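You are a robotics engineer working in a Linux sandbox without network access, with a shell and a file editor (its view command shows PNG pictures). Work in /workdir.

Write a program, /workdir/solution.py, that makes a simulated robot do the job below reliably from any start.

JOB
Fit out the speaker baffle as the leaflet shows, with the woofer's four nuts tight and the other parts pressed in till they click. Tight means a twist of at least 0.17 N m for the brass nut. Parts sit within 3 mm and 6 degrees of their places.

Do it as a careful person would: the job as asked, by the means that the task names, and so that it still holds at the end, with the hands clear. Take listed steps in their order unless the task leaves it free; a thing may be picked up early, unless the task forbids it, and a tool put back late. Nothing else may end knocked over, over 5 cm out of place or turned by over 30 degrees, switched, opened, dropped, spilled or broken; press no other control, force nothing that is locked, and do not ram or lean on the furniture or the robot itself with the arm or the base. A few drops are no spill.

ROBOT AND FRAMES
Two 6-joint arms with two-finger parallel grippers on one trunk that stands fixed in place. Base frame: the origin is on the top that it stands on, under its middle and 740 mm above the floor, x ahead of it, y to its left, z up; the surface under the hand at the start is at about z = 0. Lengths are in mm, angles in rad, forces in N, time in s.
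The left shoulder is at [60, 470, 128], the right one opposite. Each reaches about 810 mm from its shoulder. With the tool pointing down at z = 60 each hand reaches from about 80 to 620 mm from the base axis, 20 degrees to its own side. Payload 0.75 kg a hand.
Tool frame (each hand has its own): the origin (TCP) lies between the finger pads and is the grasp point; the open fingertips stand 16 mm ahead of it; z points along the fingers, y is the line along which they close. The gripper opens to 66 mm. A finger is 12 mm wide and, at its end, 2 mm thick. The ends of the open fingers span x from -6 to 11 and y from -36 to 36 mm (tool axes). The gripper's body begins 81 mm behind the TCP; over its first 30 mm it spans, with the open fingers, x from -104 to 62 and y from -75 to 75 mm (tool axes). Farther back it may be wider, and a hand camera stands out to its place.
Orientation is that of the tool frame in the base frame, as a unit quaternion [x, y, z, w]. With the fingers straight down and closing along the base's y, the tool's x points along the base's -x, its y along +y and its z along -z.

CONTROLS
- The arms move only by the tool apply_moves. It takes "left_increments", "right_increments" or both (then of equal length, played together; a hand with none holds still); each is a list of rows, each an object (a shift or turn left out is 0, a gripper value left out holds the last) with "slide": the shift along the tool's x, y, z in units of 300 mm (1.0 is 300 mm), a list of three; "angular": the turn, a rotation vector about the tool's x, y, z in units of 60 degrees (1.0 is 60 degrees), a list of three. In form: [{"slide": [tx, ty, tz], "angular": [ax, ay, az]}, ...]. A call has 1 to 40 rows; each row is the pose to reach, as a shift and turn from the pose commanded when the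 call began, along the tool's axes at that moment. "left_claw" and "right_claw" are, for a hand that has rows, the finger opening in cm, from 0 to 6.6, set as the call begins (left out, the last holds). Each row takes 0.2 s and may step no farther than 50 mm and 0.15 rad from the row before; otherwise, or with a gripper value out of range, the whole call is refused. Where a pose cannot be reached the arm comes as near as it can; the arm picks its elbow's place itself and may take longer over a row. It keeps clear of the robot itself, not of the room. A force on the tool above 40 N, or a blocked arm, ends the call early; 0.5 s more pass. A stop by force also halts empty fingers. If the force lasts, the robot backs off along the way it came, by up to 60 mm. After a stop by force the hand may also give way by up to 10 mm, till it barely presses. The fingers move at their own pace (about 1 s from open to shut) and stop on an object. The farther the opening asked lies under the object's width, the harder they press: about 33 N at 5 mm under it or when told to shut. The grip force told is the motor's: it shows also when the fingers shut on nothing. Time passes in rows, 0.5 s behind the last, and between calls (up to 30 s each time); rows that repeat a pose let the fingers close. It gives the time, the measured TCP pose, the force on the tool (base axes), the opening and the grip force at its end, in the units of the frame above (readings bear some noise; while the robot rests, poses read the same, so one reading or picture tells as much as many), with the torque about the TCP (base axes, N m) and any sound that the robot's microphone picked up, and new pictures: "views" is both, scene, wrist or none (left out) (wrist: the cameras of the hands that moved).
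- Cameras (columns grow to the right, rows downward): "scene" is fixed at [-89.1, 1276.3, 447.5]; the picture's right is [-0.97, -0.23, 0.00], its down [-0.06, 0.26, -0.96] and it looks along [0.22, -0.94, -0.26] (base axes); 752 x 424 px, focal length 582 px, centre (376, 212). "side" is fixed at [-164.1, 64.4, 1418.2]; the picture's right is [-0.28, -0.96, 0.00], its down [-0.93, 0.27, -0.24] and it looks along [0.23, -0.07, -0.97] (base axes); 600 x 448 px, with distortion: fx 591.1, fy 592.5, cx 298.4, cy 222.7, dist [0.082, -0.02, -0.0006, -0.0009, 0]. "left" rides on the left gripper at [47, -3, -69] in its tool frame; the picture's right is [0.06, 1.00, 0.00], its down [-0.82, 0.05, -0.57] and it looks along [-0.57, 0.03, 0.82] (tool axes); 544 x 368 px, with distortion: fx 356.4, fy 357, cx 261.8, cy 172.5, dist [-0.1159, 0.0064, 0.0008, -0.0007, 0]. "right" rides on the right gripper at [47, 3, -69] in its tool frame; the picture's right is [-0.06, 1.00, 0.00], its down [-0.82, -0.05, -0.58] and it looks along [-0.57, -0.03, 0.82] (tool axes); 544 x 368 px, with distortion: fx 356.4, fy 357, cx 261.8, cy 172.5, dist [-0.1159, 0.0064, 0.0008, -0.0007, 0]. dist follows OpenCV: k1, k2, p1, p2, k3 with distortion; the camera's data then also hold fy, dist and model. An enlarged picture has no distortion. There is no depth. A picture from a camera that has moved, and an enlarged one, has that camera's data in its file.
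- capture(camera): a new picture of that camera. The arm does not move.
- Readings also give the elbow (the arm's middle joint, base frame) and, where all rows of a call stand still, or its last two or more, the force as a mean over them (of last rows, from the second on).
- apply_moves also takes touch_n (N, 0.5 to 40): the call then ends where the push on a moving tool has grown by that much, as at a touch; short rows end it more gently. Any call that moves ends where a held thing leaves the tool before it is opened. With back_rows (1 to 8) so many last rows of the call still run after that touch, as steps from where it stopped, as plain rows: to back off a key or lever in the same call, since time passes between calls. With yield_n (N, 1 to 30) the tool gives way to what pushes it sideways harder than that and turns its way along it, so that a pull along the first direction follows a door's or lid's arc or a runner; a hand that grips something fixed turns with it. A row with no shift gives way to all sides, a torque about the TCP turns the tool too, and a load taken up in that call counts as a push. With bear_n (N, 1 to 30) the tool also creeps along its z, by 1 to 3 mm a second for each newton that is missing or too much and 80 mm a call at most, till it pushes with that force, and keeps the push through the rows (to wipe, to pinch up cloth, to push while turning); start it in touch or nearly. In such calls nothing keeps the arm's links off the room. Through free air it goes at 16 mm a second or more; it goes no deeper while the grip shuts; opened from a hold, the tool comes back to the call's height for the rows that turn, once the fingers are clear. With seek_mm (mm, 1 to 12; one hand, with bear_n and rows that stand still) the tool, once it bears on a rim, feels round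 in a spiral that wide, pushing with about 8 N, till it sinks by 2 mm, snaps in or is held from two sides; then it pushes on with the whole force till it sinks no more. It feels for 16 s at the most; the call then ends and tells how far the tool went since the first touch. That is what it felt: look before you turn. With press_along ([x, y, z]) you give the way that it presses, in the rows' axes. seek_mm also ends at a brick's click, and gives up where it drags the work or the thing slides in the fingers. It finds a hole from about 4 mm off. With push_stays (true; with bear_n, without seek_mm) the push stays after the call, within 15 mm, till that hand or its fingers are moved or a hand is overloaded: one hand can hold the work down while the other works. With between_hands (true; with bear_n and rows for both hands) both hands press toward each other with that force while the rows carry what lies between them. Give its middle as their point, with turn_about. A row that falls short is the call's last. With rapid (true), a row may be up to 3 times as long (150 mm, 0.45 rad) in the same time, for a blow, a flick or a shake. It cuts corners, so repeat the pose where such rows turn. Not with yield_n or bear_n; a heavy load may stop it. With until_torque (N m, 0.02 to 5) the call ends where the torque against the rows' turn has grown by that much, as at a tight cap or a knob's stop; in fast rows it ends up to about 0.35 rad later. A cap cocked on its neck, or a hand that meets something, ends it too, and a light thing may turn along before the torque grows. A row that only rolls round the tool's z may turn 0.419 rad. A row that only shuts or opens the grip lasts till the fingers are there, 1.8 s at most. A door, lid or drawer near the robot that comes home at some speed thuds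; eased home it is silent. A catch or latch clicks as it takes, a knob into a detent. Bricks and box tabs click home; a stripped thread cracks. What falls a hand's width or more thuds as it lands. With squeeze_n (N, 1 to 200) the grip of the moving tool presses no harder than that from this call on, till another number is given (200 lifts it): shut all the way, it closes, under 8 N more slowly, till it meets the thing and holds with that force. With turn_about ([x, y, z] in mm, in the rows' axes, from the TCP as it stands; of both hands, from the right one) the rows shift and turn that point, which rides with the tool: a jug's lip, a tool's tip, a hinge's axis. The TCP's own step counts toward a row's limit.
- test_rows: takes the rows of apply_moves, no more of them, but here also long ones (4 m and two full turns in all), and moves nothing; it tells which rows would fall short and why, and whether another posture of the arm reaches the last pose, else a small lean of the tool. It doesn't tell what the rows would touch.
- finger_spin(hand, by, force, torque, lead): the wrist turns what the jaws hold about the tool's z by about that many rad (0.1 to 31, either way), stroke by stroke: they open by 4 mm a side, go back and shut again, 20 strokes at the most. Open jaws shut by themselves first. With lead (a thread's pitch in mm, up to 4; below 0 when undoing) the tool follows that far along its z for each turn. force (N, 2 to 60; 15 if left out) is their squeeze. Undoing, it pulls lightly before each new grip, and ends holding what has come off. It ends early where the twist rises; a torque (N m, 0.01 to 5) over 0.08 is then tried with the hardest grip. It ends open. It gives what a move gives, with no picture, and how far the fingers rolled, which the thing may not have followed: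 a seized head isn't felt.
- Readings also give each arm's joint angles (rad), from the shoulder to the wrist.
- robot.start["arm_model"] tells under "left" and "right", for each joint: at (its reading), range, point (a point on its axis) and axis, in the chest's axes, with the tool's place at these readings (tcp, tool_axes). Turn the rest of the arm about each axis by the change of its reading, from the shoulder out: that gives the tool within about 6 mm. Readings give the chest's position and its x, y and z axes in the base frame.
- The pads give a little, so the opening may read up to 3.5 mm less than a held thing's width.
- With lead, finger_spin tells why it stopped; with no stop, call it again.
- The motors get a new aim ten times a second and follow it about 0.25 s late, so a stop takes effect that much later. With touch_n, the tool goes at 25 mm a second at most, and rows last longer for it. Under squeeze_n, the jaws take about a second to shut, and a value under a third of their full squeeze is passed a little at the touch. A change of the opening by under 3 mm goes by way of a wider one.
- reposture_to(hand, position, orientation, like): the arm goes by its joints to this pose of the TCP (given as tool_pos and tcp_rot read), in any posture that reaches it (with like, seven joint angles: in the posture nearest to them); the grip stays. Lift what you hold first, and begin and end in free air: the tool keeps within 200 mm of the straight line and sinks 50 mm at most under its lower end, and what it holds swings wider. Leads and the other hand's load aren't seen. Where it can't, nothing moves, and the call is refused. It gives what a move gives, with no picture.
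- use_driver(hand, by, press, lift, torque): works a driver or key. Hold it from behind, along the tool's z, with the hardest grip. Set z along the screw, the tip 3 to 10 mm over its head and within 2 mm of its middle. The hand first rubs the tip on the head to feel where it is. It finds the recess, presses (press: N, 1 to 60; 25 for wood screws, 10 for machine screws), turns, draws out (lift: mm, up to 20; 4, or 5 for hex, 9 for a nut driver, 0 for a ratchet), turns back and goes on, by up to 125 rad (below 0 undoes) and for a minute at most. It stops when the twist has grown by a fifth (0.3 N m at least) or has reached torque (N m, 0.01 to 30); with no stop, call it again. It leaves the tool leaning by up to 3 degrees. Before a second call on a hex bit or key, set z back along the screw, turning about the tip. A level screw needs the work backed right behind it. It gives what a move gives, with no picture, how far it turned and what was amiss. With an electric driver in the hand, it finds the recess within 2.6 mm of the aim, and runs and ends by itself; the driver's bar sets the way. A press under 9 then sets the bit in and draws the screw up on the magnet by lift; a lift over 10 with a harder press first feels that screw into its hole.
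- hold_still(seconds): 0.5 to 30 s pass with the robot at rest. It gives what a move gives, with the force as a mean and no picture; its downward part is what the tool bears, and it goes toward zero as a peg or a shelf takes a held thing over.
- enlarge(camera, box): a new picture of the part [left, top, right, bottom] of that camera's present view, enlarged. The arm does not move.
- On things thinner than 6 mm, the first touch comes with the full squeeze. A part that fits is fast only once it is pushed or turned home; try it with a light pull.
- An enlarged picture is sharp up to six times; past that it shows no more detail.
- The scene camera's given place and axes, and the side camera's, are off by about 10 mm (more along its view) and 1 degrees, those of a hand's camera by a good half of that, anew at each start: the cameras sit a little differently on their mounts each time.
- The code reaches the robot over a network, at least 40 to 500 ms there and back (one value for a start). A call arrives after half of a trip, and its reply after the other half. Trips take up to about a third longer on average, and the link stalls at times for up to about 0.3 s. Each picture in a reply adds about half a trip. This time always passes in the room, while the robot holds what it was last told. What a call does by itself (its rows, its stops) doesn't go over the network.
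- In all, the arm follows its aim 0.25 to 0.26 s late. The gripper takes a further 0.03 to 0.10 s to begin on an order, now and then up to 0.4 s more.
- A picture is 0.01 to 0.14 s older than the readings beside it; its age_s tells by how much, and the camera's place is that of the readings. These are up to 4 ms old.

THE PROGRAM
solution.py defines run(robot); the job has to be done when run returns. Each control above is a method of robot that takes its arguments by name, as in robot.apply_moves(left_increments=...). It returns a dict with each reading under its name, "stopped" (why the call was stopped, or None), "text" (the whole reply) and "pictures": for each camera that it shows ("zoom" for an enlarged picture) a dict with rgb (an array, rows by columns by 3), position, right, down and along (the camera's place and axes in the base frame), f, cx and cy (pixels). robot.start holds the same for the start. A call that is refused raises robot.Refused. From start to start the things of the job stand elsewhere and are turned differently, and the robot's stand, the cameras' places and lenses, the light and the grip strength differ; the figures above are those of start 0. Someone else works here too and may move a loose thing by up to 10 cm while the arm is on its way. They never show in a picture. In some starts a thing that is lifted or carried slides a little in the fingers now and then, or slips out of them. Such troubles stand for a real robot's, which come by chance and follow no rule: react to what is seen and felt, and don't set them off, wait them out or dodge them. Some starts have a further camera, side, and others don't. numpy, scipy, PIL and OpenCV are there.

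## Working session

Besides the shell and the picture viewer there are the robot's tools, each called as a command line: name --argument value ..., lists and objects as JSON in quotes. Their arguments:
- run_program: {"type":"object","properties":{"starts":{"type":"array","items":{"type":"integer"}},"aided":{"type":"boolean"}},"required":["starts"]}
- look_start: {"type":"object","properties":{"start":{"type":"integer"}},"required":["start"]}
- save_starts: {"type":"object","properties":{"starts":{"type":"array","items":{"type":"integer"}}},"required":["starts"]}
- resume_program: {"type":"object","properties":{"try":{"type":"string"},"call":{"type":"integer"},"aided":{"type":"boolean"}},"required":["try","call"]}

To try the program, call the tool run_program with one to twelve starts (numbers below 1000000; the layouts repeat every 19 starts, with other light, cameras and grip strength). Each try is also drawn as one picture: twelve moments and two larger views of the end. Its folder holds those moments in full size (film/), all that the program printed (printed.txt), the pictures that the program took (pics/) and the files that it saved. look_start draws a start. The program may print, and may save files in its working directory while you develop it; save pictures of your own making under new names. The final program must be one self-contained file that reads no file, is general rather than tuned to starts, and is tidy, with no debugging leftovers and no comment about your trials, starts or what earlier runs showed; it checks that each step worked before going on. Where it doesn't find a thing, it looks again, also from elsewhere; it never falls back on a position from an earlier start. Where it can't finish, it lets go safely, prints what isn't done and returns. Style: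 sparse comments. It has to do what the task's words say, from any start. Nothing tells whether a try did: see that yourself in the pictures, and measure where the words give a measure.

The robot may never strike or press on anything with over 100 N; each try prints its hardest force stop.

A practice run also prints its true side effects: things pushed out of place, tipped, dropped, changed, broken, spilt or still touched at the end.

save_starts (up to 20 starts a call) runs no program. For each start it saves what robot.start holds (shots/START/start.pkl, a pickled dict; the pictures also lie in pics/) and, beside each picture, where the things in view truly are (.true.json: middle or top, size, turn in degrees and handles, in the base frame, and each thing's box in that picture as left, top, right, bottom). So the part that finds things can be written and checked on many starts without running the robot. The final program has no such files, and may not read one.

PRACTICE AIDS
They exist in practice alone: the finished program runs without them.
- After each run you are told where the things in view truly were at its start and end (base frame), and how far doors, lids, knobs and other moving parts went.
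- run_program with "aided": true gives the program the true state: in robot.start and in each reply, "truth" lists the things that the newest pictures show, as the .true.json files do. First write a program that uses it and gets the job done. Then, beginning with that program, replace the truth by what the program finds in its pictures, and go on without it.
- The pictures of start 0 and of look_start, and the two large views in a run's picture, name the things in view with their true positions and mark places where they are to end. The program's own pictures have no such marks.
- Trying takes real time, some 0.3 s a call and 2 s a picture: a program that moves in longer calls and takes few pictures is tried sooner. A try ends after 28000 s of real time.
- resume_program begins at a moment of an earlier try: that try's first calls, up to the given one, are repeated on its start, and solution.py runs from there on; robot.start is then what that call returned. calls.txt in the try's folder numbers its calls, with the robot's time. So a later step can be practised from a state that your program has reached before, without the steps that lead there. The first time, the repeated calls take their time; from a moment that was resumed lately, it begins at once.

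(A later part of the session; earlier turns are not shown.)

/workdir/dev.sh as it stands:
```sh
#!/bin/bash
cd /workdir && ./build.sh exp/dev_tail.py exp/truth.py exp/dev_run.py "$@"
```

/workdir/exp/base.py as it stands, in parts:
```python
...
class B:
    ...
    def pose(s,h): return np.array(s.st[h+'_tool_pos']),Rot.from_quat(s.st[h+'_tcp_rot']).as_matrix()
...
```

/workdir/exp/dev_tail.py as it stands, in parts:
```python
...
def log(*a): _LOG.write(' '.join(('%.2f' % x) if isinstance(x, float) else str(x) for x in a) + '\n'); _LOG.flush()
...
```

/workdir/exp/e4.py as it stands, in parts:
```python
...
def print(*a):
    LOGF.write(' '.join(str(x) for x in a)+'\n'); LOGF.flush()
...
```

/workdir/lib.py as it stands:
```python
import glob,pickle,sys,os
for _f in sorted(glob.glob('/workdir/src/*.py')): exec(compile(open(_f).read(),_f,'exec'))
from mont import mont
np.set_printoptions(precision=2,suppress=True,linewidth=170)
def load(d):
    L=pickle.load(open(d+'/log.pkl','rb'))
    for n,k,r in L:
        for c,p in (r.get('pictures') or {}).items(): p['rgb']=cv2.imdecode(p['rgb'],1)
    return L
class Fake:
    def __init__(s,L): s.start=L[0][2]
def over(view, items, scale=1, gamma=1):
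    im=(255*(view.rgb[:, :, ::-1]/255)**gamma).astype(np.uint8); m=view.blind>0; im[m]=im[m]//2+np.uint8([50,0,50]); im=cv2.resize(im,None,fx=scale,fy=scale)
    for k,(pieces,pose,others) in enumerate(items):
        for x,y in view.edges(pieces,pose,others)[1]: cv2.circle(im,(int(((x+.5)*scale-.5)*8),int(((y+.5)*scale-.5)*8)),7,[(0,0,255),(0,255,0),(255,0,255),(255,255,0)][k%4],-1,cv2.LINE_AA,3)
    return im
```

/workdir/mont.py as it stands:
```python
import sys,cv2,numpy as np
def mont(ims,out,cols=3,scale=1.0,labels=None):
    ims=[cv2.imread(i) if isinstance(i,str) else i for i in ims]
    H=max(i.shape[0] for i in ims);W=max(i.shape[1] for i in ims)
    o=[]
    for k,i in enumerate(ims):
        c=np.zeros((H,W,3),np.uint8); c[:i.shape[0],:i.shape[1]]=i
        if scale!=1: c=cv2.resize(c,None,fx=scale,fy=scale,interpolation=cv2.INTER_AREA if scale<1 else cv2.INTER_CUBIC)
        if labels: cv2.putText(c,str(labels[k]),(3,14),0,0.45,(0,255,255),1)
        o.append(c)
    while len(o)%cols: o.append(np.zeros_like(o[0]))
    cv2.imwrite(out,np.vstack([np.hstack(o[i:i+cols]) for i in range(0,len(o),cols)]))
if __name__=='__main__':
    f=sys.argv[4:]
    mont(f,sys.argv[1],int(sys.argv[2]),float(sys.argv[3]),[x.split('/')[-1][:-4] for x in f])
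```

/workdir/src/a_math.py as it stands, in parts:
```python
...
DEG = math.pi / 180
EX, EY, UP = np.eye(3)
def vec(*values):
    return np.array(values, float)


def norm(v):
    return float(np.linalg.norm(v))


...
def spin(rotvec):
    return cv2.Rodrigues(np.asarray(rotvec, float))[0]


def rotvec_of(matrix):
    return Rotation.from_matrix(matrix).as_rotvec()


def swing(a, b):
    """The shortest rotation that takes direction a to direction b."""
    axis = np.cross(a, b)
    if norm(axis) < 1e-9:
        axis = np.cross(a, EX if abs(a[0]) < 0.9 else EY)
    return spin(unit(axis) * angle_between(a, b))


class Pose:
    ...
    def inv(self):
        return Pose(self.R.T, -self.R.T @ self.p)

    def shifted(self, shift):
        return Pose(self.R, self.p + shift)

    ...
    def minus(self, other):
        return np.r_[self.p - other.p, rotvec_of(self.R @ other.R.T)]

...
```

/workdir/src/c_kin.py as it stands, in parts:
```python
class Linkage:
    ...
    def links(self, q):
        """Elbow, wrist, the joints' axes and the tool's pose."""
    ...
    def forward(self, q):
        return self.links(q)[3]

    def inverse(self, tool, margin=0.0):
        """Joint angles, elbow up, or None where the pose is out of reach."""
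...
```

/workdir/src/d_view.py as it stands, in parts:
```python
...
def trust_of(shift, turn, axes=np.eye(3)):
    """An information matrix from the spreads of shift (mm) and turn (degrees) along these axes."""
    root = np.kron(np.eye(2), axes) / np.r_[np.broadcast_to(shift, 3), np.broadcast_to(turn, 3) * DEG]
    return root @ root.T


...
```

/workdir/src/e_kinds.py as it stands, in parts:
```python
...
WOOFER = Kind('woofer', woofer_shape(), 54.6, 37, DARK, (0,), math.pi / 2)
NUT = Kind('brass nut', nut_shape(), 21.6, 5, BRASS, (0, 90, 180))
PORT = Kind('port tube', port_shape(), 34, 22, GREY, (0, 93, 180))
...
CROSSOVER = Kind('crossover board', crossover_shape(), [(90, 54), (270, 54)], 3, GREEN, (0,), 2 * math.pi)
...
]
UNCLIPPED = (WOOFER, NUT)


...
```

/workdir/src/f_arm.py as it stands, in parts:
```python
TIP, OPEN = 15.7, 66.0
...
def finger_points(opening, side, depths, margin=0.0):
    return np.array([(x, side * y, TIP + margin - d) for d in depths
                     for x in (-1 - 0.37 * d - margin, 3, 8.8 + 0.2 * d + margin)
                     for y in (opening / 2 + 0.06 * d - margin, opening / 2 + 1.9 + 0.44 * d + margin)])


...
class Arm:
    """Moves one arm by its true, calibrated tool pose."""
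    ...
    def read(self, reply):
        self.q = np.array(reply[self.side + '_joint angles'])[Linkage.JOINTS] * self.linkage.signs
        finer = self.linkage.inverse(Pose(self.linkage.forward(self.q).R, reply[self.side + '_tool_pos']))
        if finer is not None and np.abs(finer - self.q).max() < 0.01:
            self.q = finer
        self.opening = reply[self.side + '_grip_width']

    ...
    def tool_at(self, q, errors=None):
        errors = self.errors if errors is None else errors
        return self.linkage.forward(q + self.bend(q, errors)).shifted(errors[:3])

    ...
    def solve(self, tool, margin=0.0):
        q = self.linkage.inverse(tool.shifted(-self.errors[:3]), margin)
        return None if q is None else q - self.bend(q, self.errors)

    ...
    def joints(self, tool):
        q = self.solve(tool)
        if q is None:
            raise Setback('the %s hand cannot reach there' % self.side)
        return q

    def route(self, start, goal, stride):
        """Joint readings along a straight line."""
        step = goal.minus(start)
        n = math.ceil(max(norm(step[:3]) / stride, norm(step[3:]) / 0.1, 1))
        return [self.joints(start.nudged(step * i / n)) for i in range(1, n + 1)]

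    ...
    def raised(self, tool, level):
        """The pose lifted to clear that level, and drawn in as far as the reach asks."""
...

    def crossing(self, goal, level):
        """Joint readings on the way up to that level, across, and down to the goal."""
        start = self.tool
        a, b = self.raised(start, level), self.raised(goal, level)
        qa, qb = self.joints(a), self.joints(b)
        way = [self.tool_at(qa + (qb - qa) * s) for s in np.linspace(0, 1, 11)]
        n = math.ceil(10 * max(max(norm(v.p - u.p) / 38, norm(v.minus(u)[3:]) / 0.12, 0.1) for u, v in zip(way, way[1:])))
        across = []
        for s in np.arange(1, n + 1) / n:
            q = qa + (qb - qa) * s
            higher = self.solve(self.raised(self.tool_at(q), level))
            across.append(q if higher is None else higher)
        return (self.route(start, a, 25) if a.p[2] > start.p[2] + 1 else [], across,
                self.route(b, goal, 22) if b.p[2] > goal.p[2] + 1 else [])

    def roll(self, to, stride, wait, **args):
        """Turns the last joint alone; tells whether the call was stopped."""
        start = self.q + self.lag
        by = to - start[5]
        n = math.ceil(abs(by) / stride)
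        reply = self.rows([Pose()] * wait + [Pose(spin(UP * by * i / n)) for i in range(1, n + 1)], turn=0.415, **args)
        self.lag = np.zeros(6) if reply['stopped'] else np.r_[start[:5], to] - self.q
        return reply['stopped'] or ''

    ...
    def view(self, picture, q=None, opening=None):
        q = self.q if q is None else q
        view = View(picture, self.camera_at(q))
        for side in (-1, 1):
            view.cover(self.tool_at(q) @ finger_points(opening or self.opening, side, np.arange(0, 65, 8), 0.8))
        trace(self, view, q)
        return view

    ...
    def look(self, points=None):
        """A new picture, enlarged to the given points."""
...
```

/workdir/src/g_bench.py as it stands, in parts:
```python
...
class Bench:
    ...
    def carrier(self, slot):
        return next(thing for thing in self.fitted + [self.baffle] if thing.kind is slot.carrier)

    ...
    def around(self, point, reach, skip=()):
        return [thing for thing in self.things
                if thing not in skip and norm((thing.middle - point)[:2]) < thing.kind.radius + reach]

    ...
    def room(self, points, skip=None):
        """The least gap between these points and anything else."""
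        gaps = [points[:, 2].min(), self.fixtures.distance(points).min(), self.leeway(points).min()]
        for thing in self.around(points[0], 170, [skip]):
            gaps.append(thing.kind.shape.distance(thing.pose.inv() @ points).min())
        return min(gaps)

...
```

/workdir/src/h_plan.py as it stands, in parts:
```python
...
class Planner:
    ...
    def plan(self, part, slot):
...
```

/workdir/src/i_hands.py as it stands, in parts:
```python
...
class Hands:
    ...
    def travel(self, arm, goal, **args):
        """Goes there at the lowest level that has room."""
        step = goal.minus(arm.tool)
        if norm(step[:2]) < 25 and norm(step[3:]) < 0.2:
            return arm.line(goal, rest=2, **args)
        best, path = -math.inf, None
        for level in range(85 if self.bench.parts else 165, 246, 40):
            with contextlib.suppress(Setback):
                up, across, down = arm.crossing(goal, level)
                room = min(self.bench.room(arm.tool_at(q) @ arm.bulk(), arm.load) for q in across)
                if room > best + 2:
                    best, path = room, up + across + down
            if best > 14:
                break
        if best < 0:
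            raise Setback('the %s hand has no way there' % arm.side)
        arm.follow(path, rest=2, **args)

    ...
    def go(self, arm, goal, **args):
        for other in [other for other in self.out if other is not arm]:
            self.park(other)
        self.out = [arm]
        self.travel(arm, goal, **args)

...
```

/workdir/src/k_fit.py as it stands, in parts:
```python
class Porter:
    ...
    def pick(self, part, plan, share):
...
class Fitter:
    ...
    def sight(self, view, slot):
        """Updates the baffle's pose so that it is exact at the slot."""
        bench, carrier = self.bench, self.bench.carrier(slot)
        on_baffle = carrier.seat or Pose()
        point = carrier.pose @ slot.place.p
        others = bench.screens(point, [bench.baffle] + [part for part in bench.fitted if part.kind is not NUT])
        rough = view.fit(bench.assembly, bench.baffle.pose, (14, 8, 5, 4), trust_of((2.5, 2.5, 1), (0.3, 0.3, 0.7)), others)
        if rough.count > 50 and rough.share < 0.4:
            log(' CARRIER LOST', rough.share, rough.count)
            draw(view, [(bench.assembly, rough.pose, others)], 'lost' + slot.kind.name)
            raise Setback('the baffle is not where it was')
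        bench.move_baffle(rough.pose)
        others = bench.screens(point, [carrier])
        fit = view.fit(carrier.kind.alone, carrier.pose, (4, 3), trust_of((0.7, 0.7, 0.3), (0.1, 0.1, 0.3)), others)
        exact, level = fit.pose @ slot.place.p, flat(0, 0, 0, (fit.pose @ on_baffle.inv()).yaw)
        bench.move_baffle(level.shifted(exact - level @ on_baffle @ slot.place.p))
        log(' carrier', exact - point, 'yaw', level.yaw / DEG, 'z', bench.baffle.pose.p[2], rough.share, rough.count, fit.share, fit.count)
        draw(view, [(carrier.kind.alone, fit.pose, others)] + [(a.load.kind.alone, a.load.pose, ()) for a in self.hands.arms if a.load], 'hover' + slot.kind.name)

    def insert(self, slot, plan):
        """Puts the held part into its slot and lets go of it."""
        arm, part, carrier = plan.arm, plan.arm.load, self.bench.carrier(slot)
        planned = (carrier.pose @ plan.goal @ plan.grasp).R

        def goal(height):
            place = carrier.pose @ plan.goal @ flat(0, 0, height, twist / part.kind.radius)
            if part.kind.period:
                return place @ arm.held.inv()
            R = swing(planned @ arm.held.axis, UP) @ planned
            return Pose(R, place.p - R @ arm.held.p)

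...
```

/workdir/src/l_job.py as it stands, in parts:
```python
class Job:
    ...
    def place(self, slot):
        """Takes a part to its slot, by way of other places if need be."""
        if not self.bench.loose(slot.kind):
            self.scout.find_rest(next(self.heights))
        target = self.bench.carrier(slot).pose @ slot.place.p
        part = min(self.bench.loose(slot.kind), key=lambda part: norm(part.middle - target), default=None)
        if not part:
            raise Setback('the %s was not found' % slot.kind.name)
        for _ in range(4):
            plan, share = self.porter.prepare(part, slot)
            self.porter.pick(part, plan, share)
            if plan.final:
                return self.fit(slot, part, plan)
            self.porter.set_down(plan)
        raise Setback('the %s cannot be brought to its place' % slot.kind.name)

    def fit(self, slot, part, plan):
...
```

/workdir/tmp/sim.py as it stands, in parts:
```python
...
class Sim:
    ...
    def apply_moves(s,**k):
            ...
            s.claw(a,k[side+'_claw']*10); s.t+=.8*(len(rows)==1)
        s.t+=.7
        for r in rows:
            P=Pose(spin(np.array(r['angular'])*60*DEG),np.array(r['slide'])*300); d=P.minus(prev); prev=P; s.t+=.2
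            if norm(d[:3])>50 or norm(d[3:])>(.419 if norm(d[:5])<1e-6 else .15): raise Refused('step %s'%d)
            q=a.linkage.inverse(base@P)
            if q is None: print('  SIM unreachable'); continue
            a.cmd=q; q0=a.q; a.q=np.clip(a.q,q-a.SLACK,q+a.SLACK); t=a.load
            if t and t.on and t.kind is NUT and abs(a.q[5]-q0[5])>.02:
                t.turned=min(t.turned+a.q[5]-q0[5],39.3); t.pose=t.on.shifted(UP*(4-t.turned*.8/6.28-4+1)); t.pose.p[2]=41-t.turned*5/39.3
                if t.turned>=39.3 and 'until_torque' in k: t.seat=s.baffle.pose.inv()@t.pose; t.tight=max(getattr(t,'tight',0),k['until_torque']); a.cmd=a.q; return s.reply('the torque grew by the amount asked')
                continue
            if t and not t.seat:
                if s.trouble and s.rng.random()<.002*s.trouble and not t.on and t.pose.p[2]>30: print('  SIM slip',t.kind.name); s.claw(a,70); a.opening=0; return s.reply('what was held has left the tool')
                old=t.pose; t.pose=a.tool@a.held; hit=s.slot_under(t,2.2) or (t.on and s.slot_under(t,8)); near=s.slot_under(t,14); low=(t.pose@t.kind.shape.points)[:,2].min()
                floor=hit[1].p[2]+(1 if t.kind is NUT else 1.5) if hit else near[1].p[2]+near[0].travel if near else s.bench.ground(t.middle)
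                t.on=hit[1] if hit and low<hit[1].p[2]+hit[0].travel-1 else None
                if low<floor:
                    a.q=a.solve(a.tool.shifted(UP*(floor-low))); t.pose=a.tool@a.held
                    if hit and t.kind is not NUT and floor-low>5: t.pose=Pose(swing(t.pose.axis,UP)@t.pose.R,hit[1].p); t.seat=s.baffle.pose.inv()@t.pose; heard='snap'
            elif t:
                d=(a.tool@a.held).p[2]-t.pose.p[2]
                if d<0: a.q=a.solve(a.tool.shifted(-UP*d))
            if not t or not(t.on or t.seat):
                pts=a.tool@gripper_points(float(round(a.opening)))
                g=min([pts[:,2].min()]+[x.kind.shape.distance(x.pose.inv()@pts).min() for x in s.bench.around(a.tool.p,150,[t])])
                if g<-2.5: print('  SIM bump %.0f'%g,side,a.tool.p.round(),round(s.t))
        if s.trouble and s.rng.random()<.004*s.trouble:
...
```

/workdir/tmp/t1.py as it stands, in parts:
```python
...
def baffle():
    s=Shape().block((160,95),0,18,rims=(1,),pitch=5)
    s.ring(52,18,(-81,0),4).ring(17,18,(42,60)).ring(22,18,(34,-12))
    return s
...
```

```bash
cd /workdir && (timeout 560 python3 tmp/sim.py 12 > tmp/o0 2>&1 & timeout 560 python3 tmp/sim.py 3 > tmp/o1 2>&1; wait); cat tmp/o0 tmp/o1; cut -c1-200 /tmp/fk/12/out.txt | head -90
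```

```text
Stopped, because the left hand has no way there. Not done: brass nut, brass nut, port tube, tweeter, crossover board, large coil, small coil, resistor, small capacitor, large capacitor.
12 sim 677s calls 307 real 253s loose: ['brass nut', 'brass nut', 'tweeter', 'port tube', 'crossover board', 'large coil', 'small coil', 'large capacitor', 'small capacitor', 'resistor'] tight [0.28, 0.28, 0, 0]
Stopped, because the right hand has no way there. Not done: port tube, tweeter, crossover board, large coil, small coil, resistor, small capacitor, large capacitor.
3 sim 888s calls 387 real 281s loose: ['tweeter', 'port tube', 'crossover board', 'large coil', 'small coil', 'large capacitor', 'small capacitor', 'resistor'] tight [0.28, 0.28, 0.28, 0.28]
sights ['l', 'l', 'l', 'l', 'r', 'r', 'r', 'r', 'r', 'r', 'r', 'r', 'r', 'r'] shots ['l', 'l', 'l', 'l', 'l', 'l', 'l', 'l', 'l', 'l', 'l', 'r', 'r', 'r', 'r', 'r', 'r', 'r', 'r', 'r', 'r', 'r', 'r', 
misfit 0.43 2.08
board [ 278.6 -169.3    0. ] -90.14 0.65
leaflet [406.3 -92.6   2. ] -90.42 0.43
 candidates woofer [(np.float64(0.99), [324.0, 94.0, 39.0], 0)]
 candidates crossover board [(np.float64(1.48), [290.0, -389.0, 22.0], 0)]
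 candidates large coil [(np.float64(1.77), [290.0, -459.0, 20.0], 1), (np.float64(1.01), [316.0, -542.0, 23.0], 3), (np.float64(0.98), [359.0, -460.0, 22.0], 1)]
 candidates small coil [(np.float64(1.79), [102.0, -611.0, 9.0], 0)]
 candidates tweeter [(np.float64(1.1), [361.0, -463.0, 25.0], 0)]
 candidates brass nut [(np.float64(1.62), [209.0, 30.0, 21.0], 0), (np.float64(1.61), [73.0, 183.0, 15.0], 0), (np.float64(1.6), [236.0, 234.0, 11.0], 0), (np.float64(1.59), [179.0, 185.0, 24.0], 0), 
 candidates large capacitor [(np.float64(1.25), [219.0, -576.0, 17.0], 0), (np.float64(0.62), [233.0, -534.0, 22.0], 91)]
 candidates resistor [(np.float64(1.08), [231.0, -523.0, 17.0], 0)]
 candidates small capacitor [(np.float64(1.14), [207.0, -633.0, 13.0], 0)]
 candidates port tube [(np.float64(1.17), [315.0, -541.0, 42.0], 0), (np.float64(0.75), [315.0, -541.0, 42.0], 0), (np.float64(0.55), [134.0, -206.0, 8.0], 100)]
left [ 0.  -1.  -1.1] [ 0.1  0.8 -0.4 -0.5 -1.4 -0.7  0.1  0. ] [ 3.  -6.3 -3.3] [-0.4  0.2  0.2]
right [-0.  1. -2.] [ 0.6 -0.2  0.  -0.2 -0.9 -1.1  0.1 -0.2] [ 2.7 -4.8  0.1] [-0.2 -0.1 -0.2]
surveyed 126.30 missing [] ('off', [])
 recognise woofer moved [-0.2  1.2  0.6] foot [323.9  95.   10.9] tilt 0.44 0.69 664
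  truth T[325, 95, 38] tilt 0 yaw -86 133.30
woofer left final 2.86 lean 12.00 to [-82.   0.  24.] tilt 0.00 t 133.30
 before grasp [-1.7 -0.7 -0.8 -0.  -0.  -0.1] 0.69 360 T[325, 95, 38] tilt 0 yaw -86
 gripped 53.75 of 54.60 [-0.  -0.1  0.1] F[0 0 0] Mz 0.00 w 53.8/25 t 140 
 in hand [ 0.1 -0.3  0.2 -0.  -0.   0. ] [12.1 -0.3 53. ] 0.72 265 53.75
 carrier [-0.8 -6.6  0.8] yaw -89.84 z 9.85 0.84 87 0.84 88
 in hand [0. 0. 0. 0. 0. 0.] [12.1 -0.3 53. ] 0.72 265 53.75
 carrier [ 0.2  5.6 -0.2] yaw -90.24 z 9.63 0.84 98 0.83 98
 hover [ 0.   0.  20.1] [ 0. -0. -0.] F[0 0 0] Mz 0.00 w 53.8/25 t 148 
  lowered [ 0. -0. 15.] F[0 0 0] Mz 0.00 w 53.8/25 t 149 
  lowered [ 0.  -0.1 10.1] F[0 0 0] Mz 0.00 w 53.8/25 t 151 
  lowered [-0.  -0.1  5.3] F[0 0 0] Mz 0.00 w 53.8/25 t 152 
  lowered [ 0.1 -0.1  2.6] F[0 0 0] Mz 0.00 w 53.8/25 t 154 
  lowered [ 0.1 -0.1  2.5] F[0 0 0] Mz 0.00 w 53.8/25 t 155 
  pushed 4 [-2.8  6.8  0.3] F[0 0 0] Mz 0.00 w 53.8/25 t 156 
 carrier [-0.6  0.3  0.6] yaw -89.75 z 10.22 0.64 745 0.60 367
 review [ 0.1 -0.1 -0.2] 0.69 376 T[265, -88, 62] tilt 0 yaw -90 T[265, -170, 29] tilt 0 yaw -90
DONE woofer clicks 1 160.90
 recognise brass nut moved [-1.7  0.4 -2.9] foot [207.6  30.2   9.2] tilt 0.10 0.82 143
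  truth T[210, 30, 18] tilt 0 yaw -90 171.10
brass nut right final 1.71 lean 0.00 to [-135.  -53.   31.] tilt 0.00 t 171.10
 before grasp [ 0.1 -0.1  0.1 -0.1  0.  -0. ] 0.85 142 T[210, 30, 18] tilt 0 yaw -90
 gripped 20.75 of 21.60 [ 0.2 -0.1 -0.1] F[0 0 0] Mz 0.00 w 20.8/25 t 177 
 in hand [-0.1 -0.   0.5  0.1  0.5  0. ] [ 2.  -0.  21.2] 0.89 95 20.75
 carrier [ 1.4  0.7 -1.4] yaw -90.00 z 8.84 0.58 346 0.42 122
 in hand [ 0.2 -0.  -0.1  0.1  0.3 -0. ] [ 2.1 -0.1 21.1] 0.89 96 20.75
 carrier [-0.1  0.1 -0.5] yaw -89.91 z 8.35 0.55 230 0.49 56
 hover [-0.3  0.1 13.2] [-0. -0. -0.] F[0 0 0] Mz 0.00 w 20.8/25 t 184 
  lowered [-0.3  0.1  8.2] F[0 0 0] Mz 0.00 w 20.8/25 t 186 
  lowered [-0.3  0.1  3.2] F[0 0 0] Mz 0.00 w 20.8/25 t 187 
  lowered [-0.3  0.1  1.7] F[0 0 0] Mz 0.00 w 20.8/25 t 188 
  lowered [-0.3  0.1  1.7] F[0 0 0] Mz 0.00 w 20.8/25 t 189 
  pushed 4 [-1.8 -4.6  1.7] F[0 0 0] Mz 0.00 w 20.8/25 t 191 
 carrier [ 0.2 -0.1  0.5] yaw -89.97 z 8.83 0.62 296 0.61 90
 review [-3.6  0.7 -0. ] 0.67 141 T[210, -39, 50] tilt 1 yaw -94 T[265, -170, 29] tilt 0 yaw -90
 carrier [-0.  -0.1  0.1] yaw -89.89 z 8.91 0.57 251 0.56 77
 review [-3.7  0.8  0.1] 0.67 141 T[210, -39, 50] tilt 1 yaw -94 T[265, -170, 29] tilt 0 yaw -90
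 screw right -2.80 2.80 199.40
  stroke from [-0.2  0.1  0. ] q5 -2.80 F[0 0 0] Mz 0.00 w 29.0/0 t 202 
  turn 5.59 [-1.3 -3.1 -6.3] q5 2.80 F[0 0 0] Mz 0.00 w 19.8/25 t 209 
  stroke from [-0.2  0.   0. ] q5 -2.80 F[0 0 0] Mz 0.00 w 29.0/0 t 214 
  turn 11.19 [-0.1  0.2  0.3] q5 2.80 F[0 0 0] Mz 0.00 w 21.0/25 t 218 
  stroke from [-0.1  0.2  0.3] q5 -2.80 F[0 0 0] Mz 0.00 w 29.0/0 t 222 
  turn 16.78 [0.1 0.8 1.4] q5 2.80 F[0 0 0] Mz 0.00 w 21.0/25 t 227 
  stroke from [-0.2  0.1  0. ] q5 -2.80 F[0 0 0] Mz 0.00 w 29.0/0 t 232 
  turn 22.38 [-0.2  0.2  1.6] q5 2.80 F[0 0 0] Mz 0.00 w 21.0/25 t 236 
  stroke from [-0.   0.5  0.3] q5 -2.80 F[0 0 0] Mz 0.00 w 29.0/0 t 241 
  turn 27.97 [0.1 0.8 2.7] q5 2.80 F[0 0 0] Mz 0.00 w 20.8/25 t 245 
  stroke from [-0.3 -0.1  0. ] q5 -2.80 F[0 0 0] Mz 0.00 w 29.0/0 t 250 
  turn 33.56 [-0.3 -0.1  0. ] q5 2.80 F[0 0 0] Mz 0.00 w 21.0/25 t 255 
  stroke from [-0.3 -0.1  0. ] q5 -2.80 F[0 0 0] Mz 0.00 w 29.0/0 t 258 
  turn 39.16 [-0.3 -0.1  0. ] q5 2.80 F[0 0 0] Mz 0.00 w 21.0/25 t 266 
  stroke from [-0.3 -0.1  0. ] q5 -2.80 F[0 0 0] Mz 0.00 w 29.0/0 t 270 
  turn 42.15 [-0.3 -0.1  0. ] q5 0.20 F[0 0 0] Mz 0.00 w 21.0/25 t 274 the torque grew by the amount asked
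 carrier [-0.1  0.2 -0.2] yaw -89.98 z 8.74 0.63 99 0.92 18
 review [-0.4 -0.1 -3.6] 0.79 142 T[212, -35, 44] tilt 0 yaw -90 T[265, -170, 29] tilt 0 yaw -90
  stroke from [0.7 2.4 0. ] q5 0.00 F[0 0 0] Mz 0.00 w 29.0/0 t 277 
  tighten 42.19 [0.7 2.4 0. ] q5 0.04 F[0 0 0] Mz 0.00 w 20.8/25 t 279 the torque grew by the amount asked
 carrier [ 0.1 -0.1 -0.1] yaw -89.93 z 8.60 0.51 126 0.91 17
 review [-0.4 -0.1 -3.5] 0.78 141 T[212, -35, 44] tilt 0 yaw -90 T[265, -170, 29] tilt 0 yaw -90
  stroke from [0.6 2.4 0.1] q5 -0.15 F[0 0 0] Mz 0.00 w 29.0/0 t 280 
  tighten 42.23 [0.6 2.4 0.1] q5 -0.11 F[0 0 0] Mz 0.00 w 20.5/25 t 282 the torque grew by the amount asked
DONE brass nut clicks 1 286.80
 recognise brass nut moved [-2.  -0.5 -4.6] foot [176.8 184.8  10.9] tilt 0.28 0.81 143
  truth T[178, 185, 18] tilt 0 yaw -75 294.80
brass nut left relay 1.60 lean 0.00 to [119.  -9.   0.] tilt 0.00 t 294.80
 before grasp [-0.7  0.   0.5  0.1  0.   0. ] 0.85 141 T[178, 185, 18] tilt 0 yaw -75
 gripped 21.00 of 21.60 [ 0.2  0.  -0. ] F[0 0 0] Mz 0.00 w 21.0/25 t 301 
 in hand [-0.  -0.3  0.6 -0.1  0.2  0. ] [ 1.9 -0.3 21.3] 0.88 91 21.00
 set down [ 0.  -0.1  1.4] F[0 0 0] Mz 0.00 w 21.0/25 t 308 
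 recognise brass nut moved [ 1.2  0.9 -0.5] foot [120.2  -8.1   1. ] tilt 0.15 0.75 139
  truth T[122, -8, 9] tilt 0 yaw -59 323.30
```

```bash
cd /workdir && grep -n -B6 -m1 SETBACK /tmp/fk/12/out.txt | cut -c1-200; grep -n -B6 -m1 SETBACK /tmp/fk/3/out.txt | cut -c1-200; ls /tmp/fk/12 | head -20; cat > tmp/st.py <<'E'
import sys; sys.path.insert(0,'/workdir')
from lib import *
X=[];Y=[]
for d in ['runs/009_start10','runs/009_start12','runs/009_start15']:
    L=pickle.load(open(d+'/log.pkl','rb')); arms={x:Arm(Fake(L),x) for x in('left','right')}; cmd={x:None for x in arms}
    for n,k,r in L[1:]:
        if n!='apply_moves': continue
        s='left' if 'left_increments' in k else 'right'; a=arms[s]; a.read(r); row=k[s+'_increments'][-1]
        P=Pose(spin(np.array(row['angular'])*60*DEG),np.array(row['slide'])*300)
        if 'measured one' in r['text']: cmd[s]=a.linkage.forward(a.q); continue
        if 'bear_n' in k or 'out of reach' in r['text']: cmd[s]=None; print(r['text'][-200:]) if len(X)<3 else 0; continue
        if cmd[s] is None: continue
        cmd[s]=cmd[s]@P; q=a.linkage.inverse(cmd[s])
        if q is None: continue
        e,w,ax,T=a.linkage.links(a.q); piv=np.array([a.linkage.shoulder]*2+[e]+[w]*3)
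        tau=((np.cross(T.p-piv,-np.array(r[s+'_contact_force']))-1000*np.array(r[s+'_moment']))*ax).sum(1)
        X.append(q-a.q); Y.append(tau)
X=np.array(X);Y=np.array(Y); print(len(X))
for j in range(6):
    k=(X[:,j]@Y[:,j])/(X[:,j]@X[:,j]); print(j,'k %.0f'%(k/1e3),'corr %.2f'%np.corrcoef(X[:,j],Y[:,j])[0,1],'rms dq %.4f tau %.0f'%(X[:,j].std(),Y[:,j].std()),np.polyfit(X[:,j],Y[:,j],1))
E
python3 tmp/st.py
```

```text
132-DONE brass nut clicks 1 439.60
133- recognise brass nut moved [-2.7 -1.9 -4.4] foot [ 70.3 181.2   1.8] tilt 0.25 0.81 142
134-  truth T[71, 181, 8] tilt 0 yaw -145 447.20
135-brass nut left relay 1.63 lean 0.00 to [119.  -9.   0.] tilt 0.00 t 447.20
136- before grasp [-0.4  0.3  0.5  0.1 -0.   0. ] 0.84 142 T[71, 181, 8] tilt 0 yaw -145
137- gripped 21.00 of 21.60 [-0.1  0.  -0. ] F[0 0 0] Mz 0.00 w 21.0/25 t 453 
138:SETBACK the left hand has no way there 454.20 
215-DONE brass nut clicks 1 644.60
216- recognise port tube moved [-2.6 -0.7 -5.5] foot [  32.1 -197.7    1.6] tilt 0.21 0.80 335
217-  truth T[33, -198, 33] tilt 0 yaw -129 653.40
218-port tube right relay 1.63 lean 0.00 to [98.1 40.5  0. ] tilt 0.00 t 653.40
219- before grasp [-0.2 -0.2 -0.1 -0.   0.1 -0. ] 0.84 312 T[33, -198, 33] tilt 0 yaw -129
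220- gripped 33.25 of 34 [0.  0.2 0.1] F[0 0 0] Mz 0.00 w 33.2/25 t 660 
221:SETBACK the right hand has no way there 661.20 
log.pkl
o_080_seewoofer.jpg
o_082_prewoofer.jpg
o_087_hoverwoofer.jpg
o_089_hoverwoofer.jpg
o_100_hoverwoofer.jpg
o_100_reviewwoofer.jpg
o_103_seebrass_nut.jpg
o_105_prebrass_nut.jpg
o_110_hoverbrass_nut.jpg
o_112_hoverbrass_nut.jpg
o_122_hoverbrass_nut.jpg
o_122_reviewbrass_nut.jpg
o_124_hoverbrass_nut.jpg
o_124_reviewbrass_nut.jpg
o_149_hoverbrass_nut.jpg
o_149_reviewbrass_nut.jpg
o_153_hoverbrass_nut.jpg
o_153_reviewbrass_nut.jpg
o_160_seebrass_nut.jpg

right_elbow: [118.2, -414.9, 422.2]
right joints allow a turn about the tool's z of: [3.142, -2.967]
chest position: [0.0, -0.0, 127.9]
chest axes: [[1.0, 0.0, 0.0], [0.0, 1.0, 0.0], [0.0, 0.0, 1.0]]
[118.2, -414.9, 422.2]
right joints allow a turn about the tool's z of: [3.142, -2.967]
chest position: [0.0, -0.0, 127.9]
chest axes: [[1.0, 0.0, 0.0002], [0.0, 1.0, -0.0002], [-0.0002, 0.0002, 1.0]]
[118.2, -414.9, 422.2]
right joints allow a turn about the tool's z of: [3.142, -2.967]
chest position: [0.0, -0.0, 127.9]
chest axes: [[1.0, 0.0, 0.0002], [0.0, 1.0, -0.0002], [-0.0002, 0.0002, 1.0]]
217
0 k 11 corr 0.31 rms dq 0.0066 tau 278 [13060.24   -62.7 ]
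1 k 40 corr 0.55 rms dq 0.0154 tau 1158 [41244.39   300.8 ]
2 k 60 corr 0.51 rms dq 0.0099 tau 1190 [60394.78   239.19]
3 k 2 corr 0.11 rms dq 0.0078 tau 130 [1830.16  -12.36]
4 k 22 corr 0.26 rms dq 0.0071 tau 614 [22641.91   -14.45]
5 k 0 corr 0.16 rms dq 0.0156 tau 33 [332.72   1.09]
```

```bash
cd /workdir && cat > tmp/st.py <<'E'
import sys; sys.path.insert(0,'/workdir')
from lib import *
X=[];Y=[]
for d in ['runs/009_start10','runs/009_start12','runs/009_start15']:
    L=pickle.load(open(d+'/log.pkl','rb')); arms={x:Arm(Fake(L),x) for x in('left','right')}; prev={}
    for n,k,r in L[1:]:
        if n!='apply_moves': continue
        s='left' if 'left_increments' in k else 'right'; a=arms[s]; q0=a.q.copy(); a.read(r); row=k[s+'_increments'][-1]
        P=Pose(spin(np.array(row['angular'])*60*DEG),np.array(row['slide'])*300)
        e,w,ax,T=a.linkage.links(a.q); piv=np.array([a.linkage.shoulder]*2+[e]+[w]*3)
        tau=((np.cross(T.p-piv,-np.array(r[s+'_contact_force']))-1000*np.array(r[s+'_moment']))*ax).sum(1)
        if s in prev and 'bear_n' not in k and not r['stopped'] and 'out of reach' not in r['text'] and norm(P.p)<25 and norm(rotvec_of(P.R))<.1 and s+'_claw' not in k:
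            q=a.linkage.inverse(a.linkage.forward(q0)@P)
            X.append(q-a.q); Y.append(tau-prev[s])
        prev[s]=tau
X=np.array(X);Y=np.array(Y); print(len(X))
for j in range(6):
    k=(X[:,j]@Y[:,j])/(X[:,j]@X[:,j]); print(j,'k %.0f %.0f'%(k/1e3,(Y[:,j]@Y[:,j])/(X[:,j]@Y[:,j])/1e3),'corr %.2f'%np.corrcoef(X[:,j],Y[:,j])[0,1],'rms dq %.4f tau %.0f'%(X[:,j].std(),Y[:,j].std()))
E
python3 tmp/st.py
```

```text
127
0 k 35 184 corr 0.43 rms dq 0.0040 tau 317
1 k 32 345 corr 0.32 rms dq 0.0176 tau 1849
2 k 140 257 corr 0.75 rms dq 0.0116 tau 2231
3 k 6 286 corr 0.15 rms dq 0.0042 tau 176
4 k -1 -17955 corr -0.00 rms dq 0.0077 tau 1149
5 k 0 99 corr 0.07 rms dq 0.0056 tau 35
```

View /tmp/fk/12/o_087_hoverwoofer.jpg

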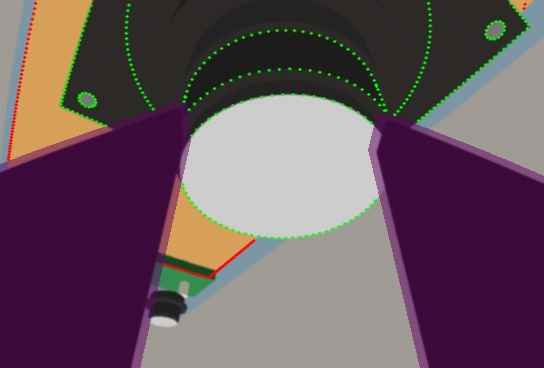

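```bash
cd /workdir && python3 - <<'E'
p='src/f_arm.py'; s=open(p).read()
i=s.index('    def crossing('); j=s.index('    def roll(')
s=s[:i]+'''    def crossing(self, goal, level, bow):
        """Joint readings on the way up to that level, across in a bow, and down to the goal."""
        start = self.tool
        a, b = self.raised(start, level), self.raised(goal, level)
        qa, qb = self.joints(a), self.joints(b)

        def way(n):
            return [self.tool_at(qa + (qb - qa) * s).shifted(EX * bow * math.sin(math.pi * s)) for s in np.linspace(0, 1, n + 1)]

        n = math.ceil(10 * max(max(norm(v.p - u.p) / 38, norm(v.minus(u)[3:]) / 0.12, 0.1) for u, v in itertools.pairwise(way(10))))
        return (self.route(start, a, 25) if a.p[2] > start.p[2] + 1 else [],
                [self.joints(self.raised(tool, level)) for tool in way(n)[1:]],
                self.route(b, goal, 22) if b.p[2] > goal.p[2] + 1 else [])

'''+s[j:]
open(p,'w').write(s)
p='src/i_hands.py'; s=open(p).read()
s=s.replace('''        """Goes there at the lowest level that has room."""''','''        """Goes there by the straightest and lowest way that has room."""''')
s=s.replace("""        for level in range(85 if self.bench.parts else 165, 246, 40):
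            with contextlib.suppress(Setback):
                up, across, down = arm.crossing(goal, level)
""","""        for bow, level in itertools.product((0, 70, -70, 140), range(85 if self.bench.parts else 165, 246, 40)):
            with contextlib.suppress(Setback):
                up, across, down = arm.crossing(goal, level, bow)
""")
open(p,'w').write(s)
p='src/k_fit.py'; s=open(p).read()
s=s.replace("""        rough = view.fit(bench.assembly, bench.baffle.pose, (14, 8, 5, 4), trust_of((2.5, 2.5, 1), (0.3, 0.3, 0.7)), others)
""","""        spans, play = ((5, 4, 3), 0.4) if any(arm.load and arm.load.kind in BULKY for arm in self.hands.arms) else ((14, 8, 5, 4), 1)
        rough = view.fit(bench.assembly, bench.baffle.pose, spans, trust_of(vec(2.5, 2.5, 1) * play, vec(0.3, 0.3, 0.7) * play), others)
""")
s=s.replace('''    def insert(self, slot, plan):''','''    def preview(self, slot, plan):
        """Sights the slot with the empty hand, from where a bulky part will hide it."""
        tool = self.bench.carrier(slot).pose @ plan.goal @ plan.grasp
        self.hands.go(plan.arm, plan.arm.raised(tool.shifted(UP * (slot.travel + 30)), 85), claw=OPEN)
        self.sight(plan.arm.look(), slot)

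    def insert(self, slot, plan):''')
open(p,'w').write(s)
p='src/e_kinds.py'; s=open(p).read()
s=s.replace("UNCLIPPED = (WOOFER, NUT)\n","UNCLIPPED, BULKY = (WOOFER, NUT), (WOOFER, CROSSOVER)\n")
open(p,'w').write(s)
p='src/l_job.py'; s=open(p).read()
s=s.replace("""            self.porter.pick(part, plan, share)
""","""            if plan.final and part.kind in BULKY:
                self.fitter.preview(slot, plan)
            self.porter.pick(part, plan, share)
""")
open(p,'w').write(s)
p='tmp/sim.py'; s=open(p).read()
# lateral constraint while on a stud, woofer has no snap, fingertip press
s=s.replace("if hit and t.kind is not NUT and floor-low>5:","if hit and t.kind is WOOFER: t.seat=s.baffle.pose.inv()@Pose(swing(t.pose.axis,UP)@t.pose.R,hit[1].p)\n                    elif hit and t.kind is not NUT and floor-low>5 and s.rng.random()<.7:")
s=s.replace("""            if t and t.on and t.kind is NUT and abs""","""            if t and (t.on or t.seat) and (t.on or t.pose).p[2]+3>t.pose.p[2]:
                d=(a.tool@a.held).p-t.pose.p; d[2]*=(t.kind is NUT and d[2]<0)
                if norm(d)>1: a.q=a.solve(a.tool.shifted(-d*(1-1/norm(d))))
            if not t:
                tips=a.tool@np.vstack([finger_points(a.opening,sd,[0]) for sd in(-1,1)])
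                for x in s.bench.around(a.tool.p,10,[s.board,s.baffle]):
                    if x.on and x.kind is not NUT and (a.opening<1 or x.kind.name[-4:]=='coil' and a.opening<20 or x.kind is PORT and a.opening<31):
                        deep=x.pose.p[2]+(11 if x.kind is CROSSOVER else x.kind.height)-tips[:,2].min()
                        if deep>0: a.q=a.solve(a.tool.shifted(UP*deep))
                        if deep>4 and not x.seat: x.pose=Pose(swing(x.pose.axis,UP)@x.pose.R,x.on.p); x.seat=s.baffle.pose.inv()@x.pose; heard='snap'
            if t and t.on and t.kind is NUT and abs""")
open(p,'w').write(s)
E
./dev.sh; (timeout 570 python3 tmp/sim.py 12 > tmp/o0 2>&1 & timeout 570 python3 tmp/sim.py 3 > tmp/o1 2>&1; wait); cat tmp/o0 tmp/o1; grep -n "SETBACK\|DONE\|relay\|final\|Trace" /tmp/fk/12/out.txt /tmp/fk/3/out.txt | cut -c1-200
```

```text
1905 solution.py
  SIM unreachable
  SIM unreachable
  SIM unreachable
  SIM unreachable
  SIM unreachable
  SIM unreachable
  SIM unreachable
  SIM unreachable
  SIM unreachable
  SIM unreachable
  SIM unreachable
  SIM unreachable
  SIM unreachable
  SIM unreachable
  SIM unreachable
  SIM unreachable
  SIM unreachable
  SIM unreachable
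  SIM unreachable
  SIM unreachable
  SIM unreachable
  SIM unreachable
  SIM unreachable
  SIM unreachable
Stopped, because the baffle is not where it was. Not done: brass nut, brass nut, brass nut, brass nut, port tube, tweeter, crossover board, large coil, small coil, resistor, small capacitor, large capacitor.
12 sim 354s calls 161 real 168s loose: ['brass nut', 'brass nut', 'brass nut', 'brass nut', 'tweeter', 'port tube', 'crossover board', 'large coil', 'small coil', 'large capacitor', 'small capacitor', 'resistor'] tight [0, 0, 0, 0]
The baffle is fitted out.
3 sim 937s calls 386 real 217s loose: [] tight [0.28, 0.28, 0.28, 0.28]
/tmp/fk/12/out.txt:20:woofer left final 2.86 lean 12.00 to [-82.   0.  24.] tilt 0.00 t 133.30
/tmp/fk/12/out.txt:55:SETBACK in fit the woofer does not go in 200.60 
/tmp/fk/12/out.txt:58:SETBACK the baffle was not found again 236.40 
/tmp/fk/12/out.txt:61:woofer right final 1.25 lean 0.00 to [-82.   0.  24.] tilt 0.00 t 248.70
/tmp/fk/12/out.txt:76:DONE woofer clicks 0 278.40
/tmp/fk/12/out.txt:79:brass nut right final 1.71 lean 0.00 to [-135.  -53.   31.] tilt 0.00 t 281.50
/tmp/fk/12/out.txt:94:SETBACK in fit the baffle is not where it was 307.10 
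/tmp/fk/12/out.txt:97:SETBACK the baffle is not where it was 326.80 
/tmp/fk/12/out.txt:99:SETBACK the baffle is not where it was 332.80 
/tmp/fk/12/out.txt:101:SETBACK the baffle is not where it was 338.80 
/tmp/fk/12/out.txt:103:SETBACK the baffle is not where it was 344.80 
/tmp/fk/3/out.txt:20:woofer left final 1.13 lean 0.00 to [-82.   0.  24.] tilt 0.00 t 135.30
/tmp/fk/3/out.txt:37:DONE woofer clicks 0 165.60
/tmp/fk/3/out.txt:40:brass nut left final 1.09 lean 0.00 to [-135.  -53.   31.] tilt 0.00 t 169.10
/tmp/fk/3/out.txt:81:DONE brass nut clicks 0 280.90
/tmp/fk/3/out.txt:84:brass nut left final 1.71 lean 0.00 to [-29.  53.  31.] tilt 0.00 t 289.90
/tmp/fk/3/out.txt:125:DONE brass nut clicks 0 404.50
/tmp/fk/3/out.txt:128:brass nut left final 1.23 lean 0.00 to [-29. -53.  31.] tilt 0.00 t 408.60
/tmp/fk/3/out.txt:169:DONE brass nut clicks 0 521.00
/tmp/fk/3/out.txt:172:brass nut left final 1.13 lean 0.00 to [-135.   53.   31.] tilt 0.00 t 527.30
/tmp/fk/3/out.txt:213:DONE brass nut clicks 0 644.30
/tmp/fk/3/out.txt:216:port tube right relay 1.63 lean 0.00 to [98.1 40.5  0. ] tilt 0.00 t 653.10
/tmp/fk/3/out.txt:223:port tube left final 1.66 lean 0.00 to [42.  60.  10.3] tilt 0.00 t 683.00
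/tmp/fk/3/out.txt:239:DONE port tube clicks 1 710.60
/tmp/fk/3/out.txt:242:tweeter right final 3.66 lean 24.00 to [ 34.  -12.   14.1] tilt 0.00 t 718.40
/tmp/fk/3/out.txt:257:DONE tweeter clicks 2 745.70
/tmp/fk/3/out.txt:260:crossover board left final 3.57 lean 0.00 to [120.   0.  24.] tilt 0.00 t 756.50
/tmp/fk/3/out.txt:275:DONE crossover board clicks 3 783.20
/tmp/fk/3/out.txt:278:large coil right final 3.14 lean 12.00 to [ 0.  63.5 11. ] tilt 0.00 t 790.00
/tmp/fk/3/out.txt:294:DONE large coil clicks 4 818.60
/tmp/fk/3/out.txt:297:small coil right final 3.14 lean 12.00 to [ 0.  17.9 11. ] tilt 0.00 t 821.70
/tmp/fk/3/out.txt:312:DONE small coil clicks 5 847.40
/tmp/fk/3/out.txt:315:resistor right final 3.47 lean 0.00 to [  0.  -75.1  11. ] tilt 0.00 t 852.10
/tmp/fk/3/out.txt:329:DONE resistor clicks 6 877.10
/tmp/fk/3/out.txt:332:small capacitor right final 2.47 lean 0.00 to [  0. -48.  11.] tilt 0.00 t 881.20
/tmp/fk/3/out.txt:346:DONE small capacitor clicks 7 905.40
/tmp/fk/3/out.txt:349:large capacitor right final 2.73 lean 0.00 to [  0. -19.  11.] tilt 0.00 t 908.90
/tmp/fk/3/out.txt:363:DONE large capacitor clicks 8 931.60
```

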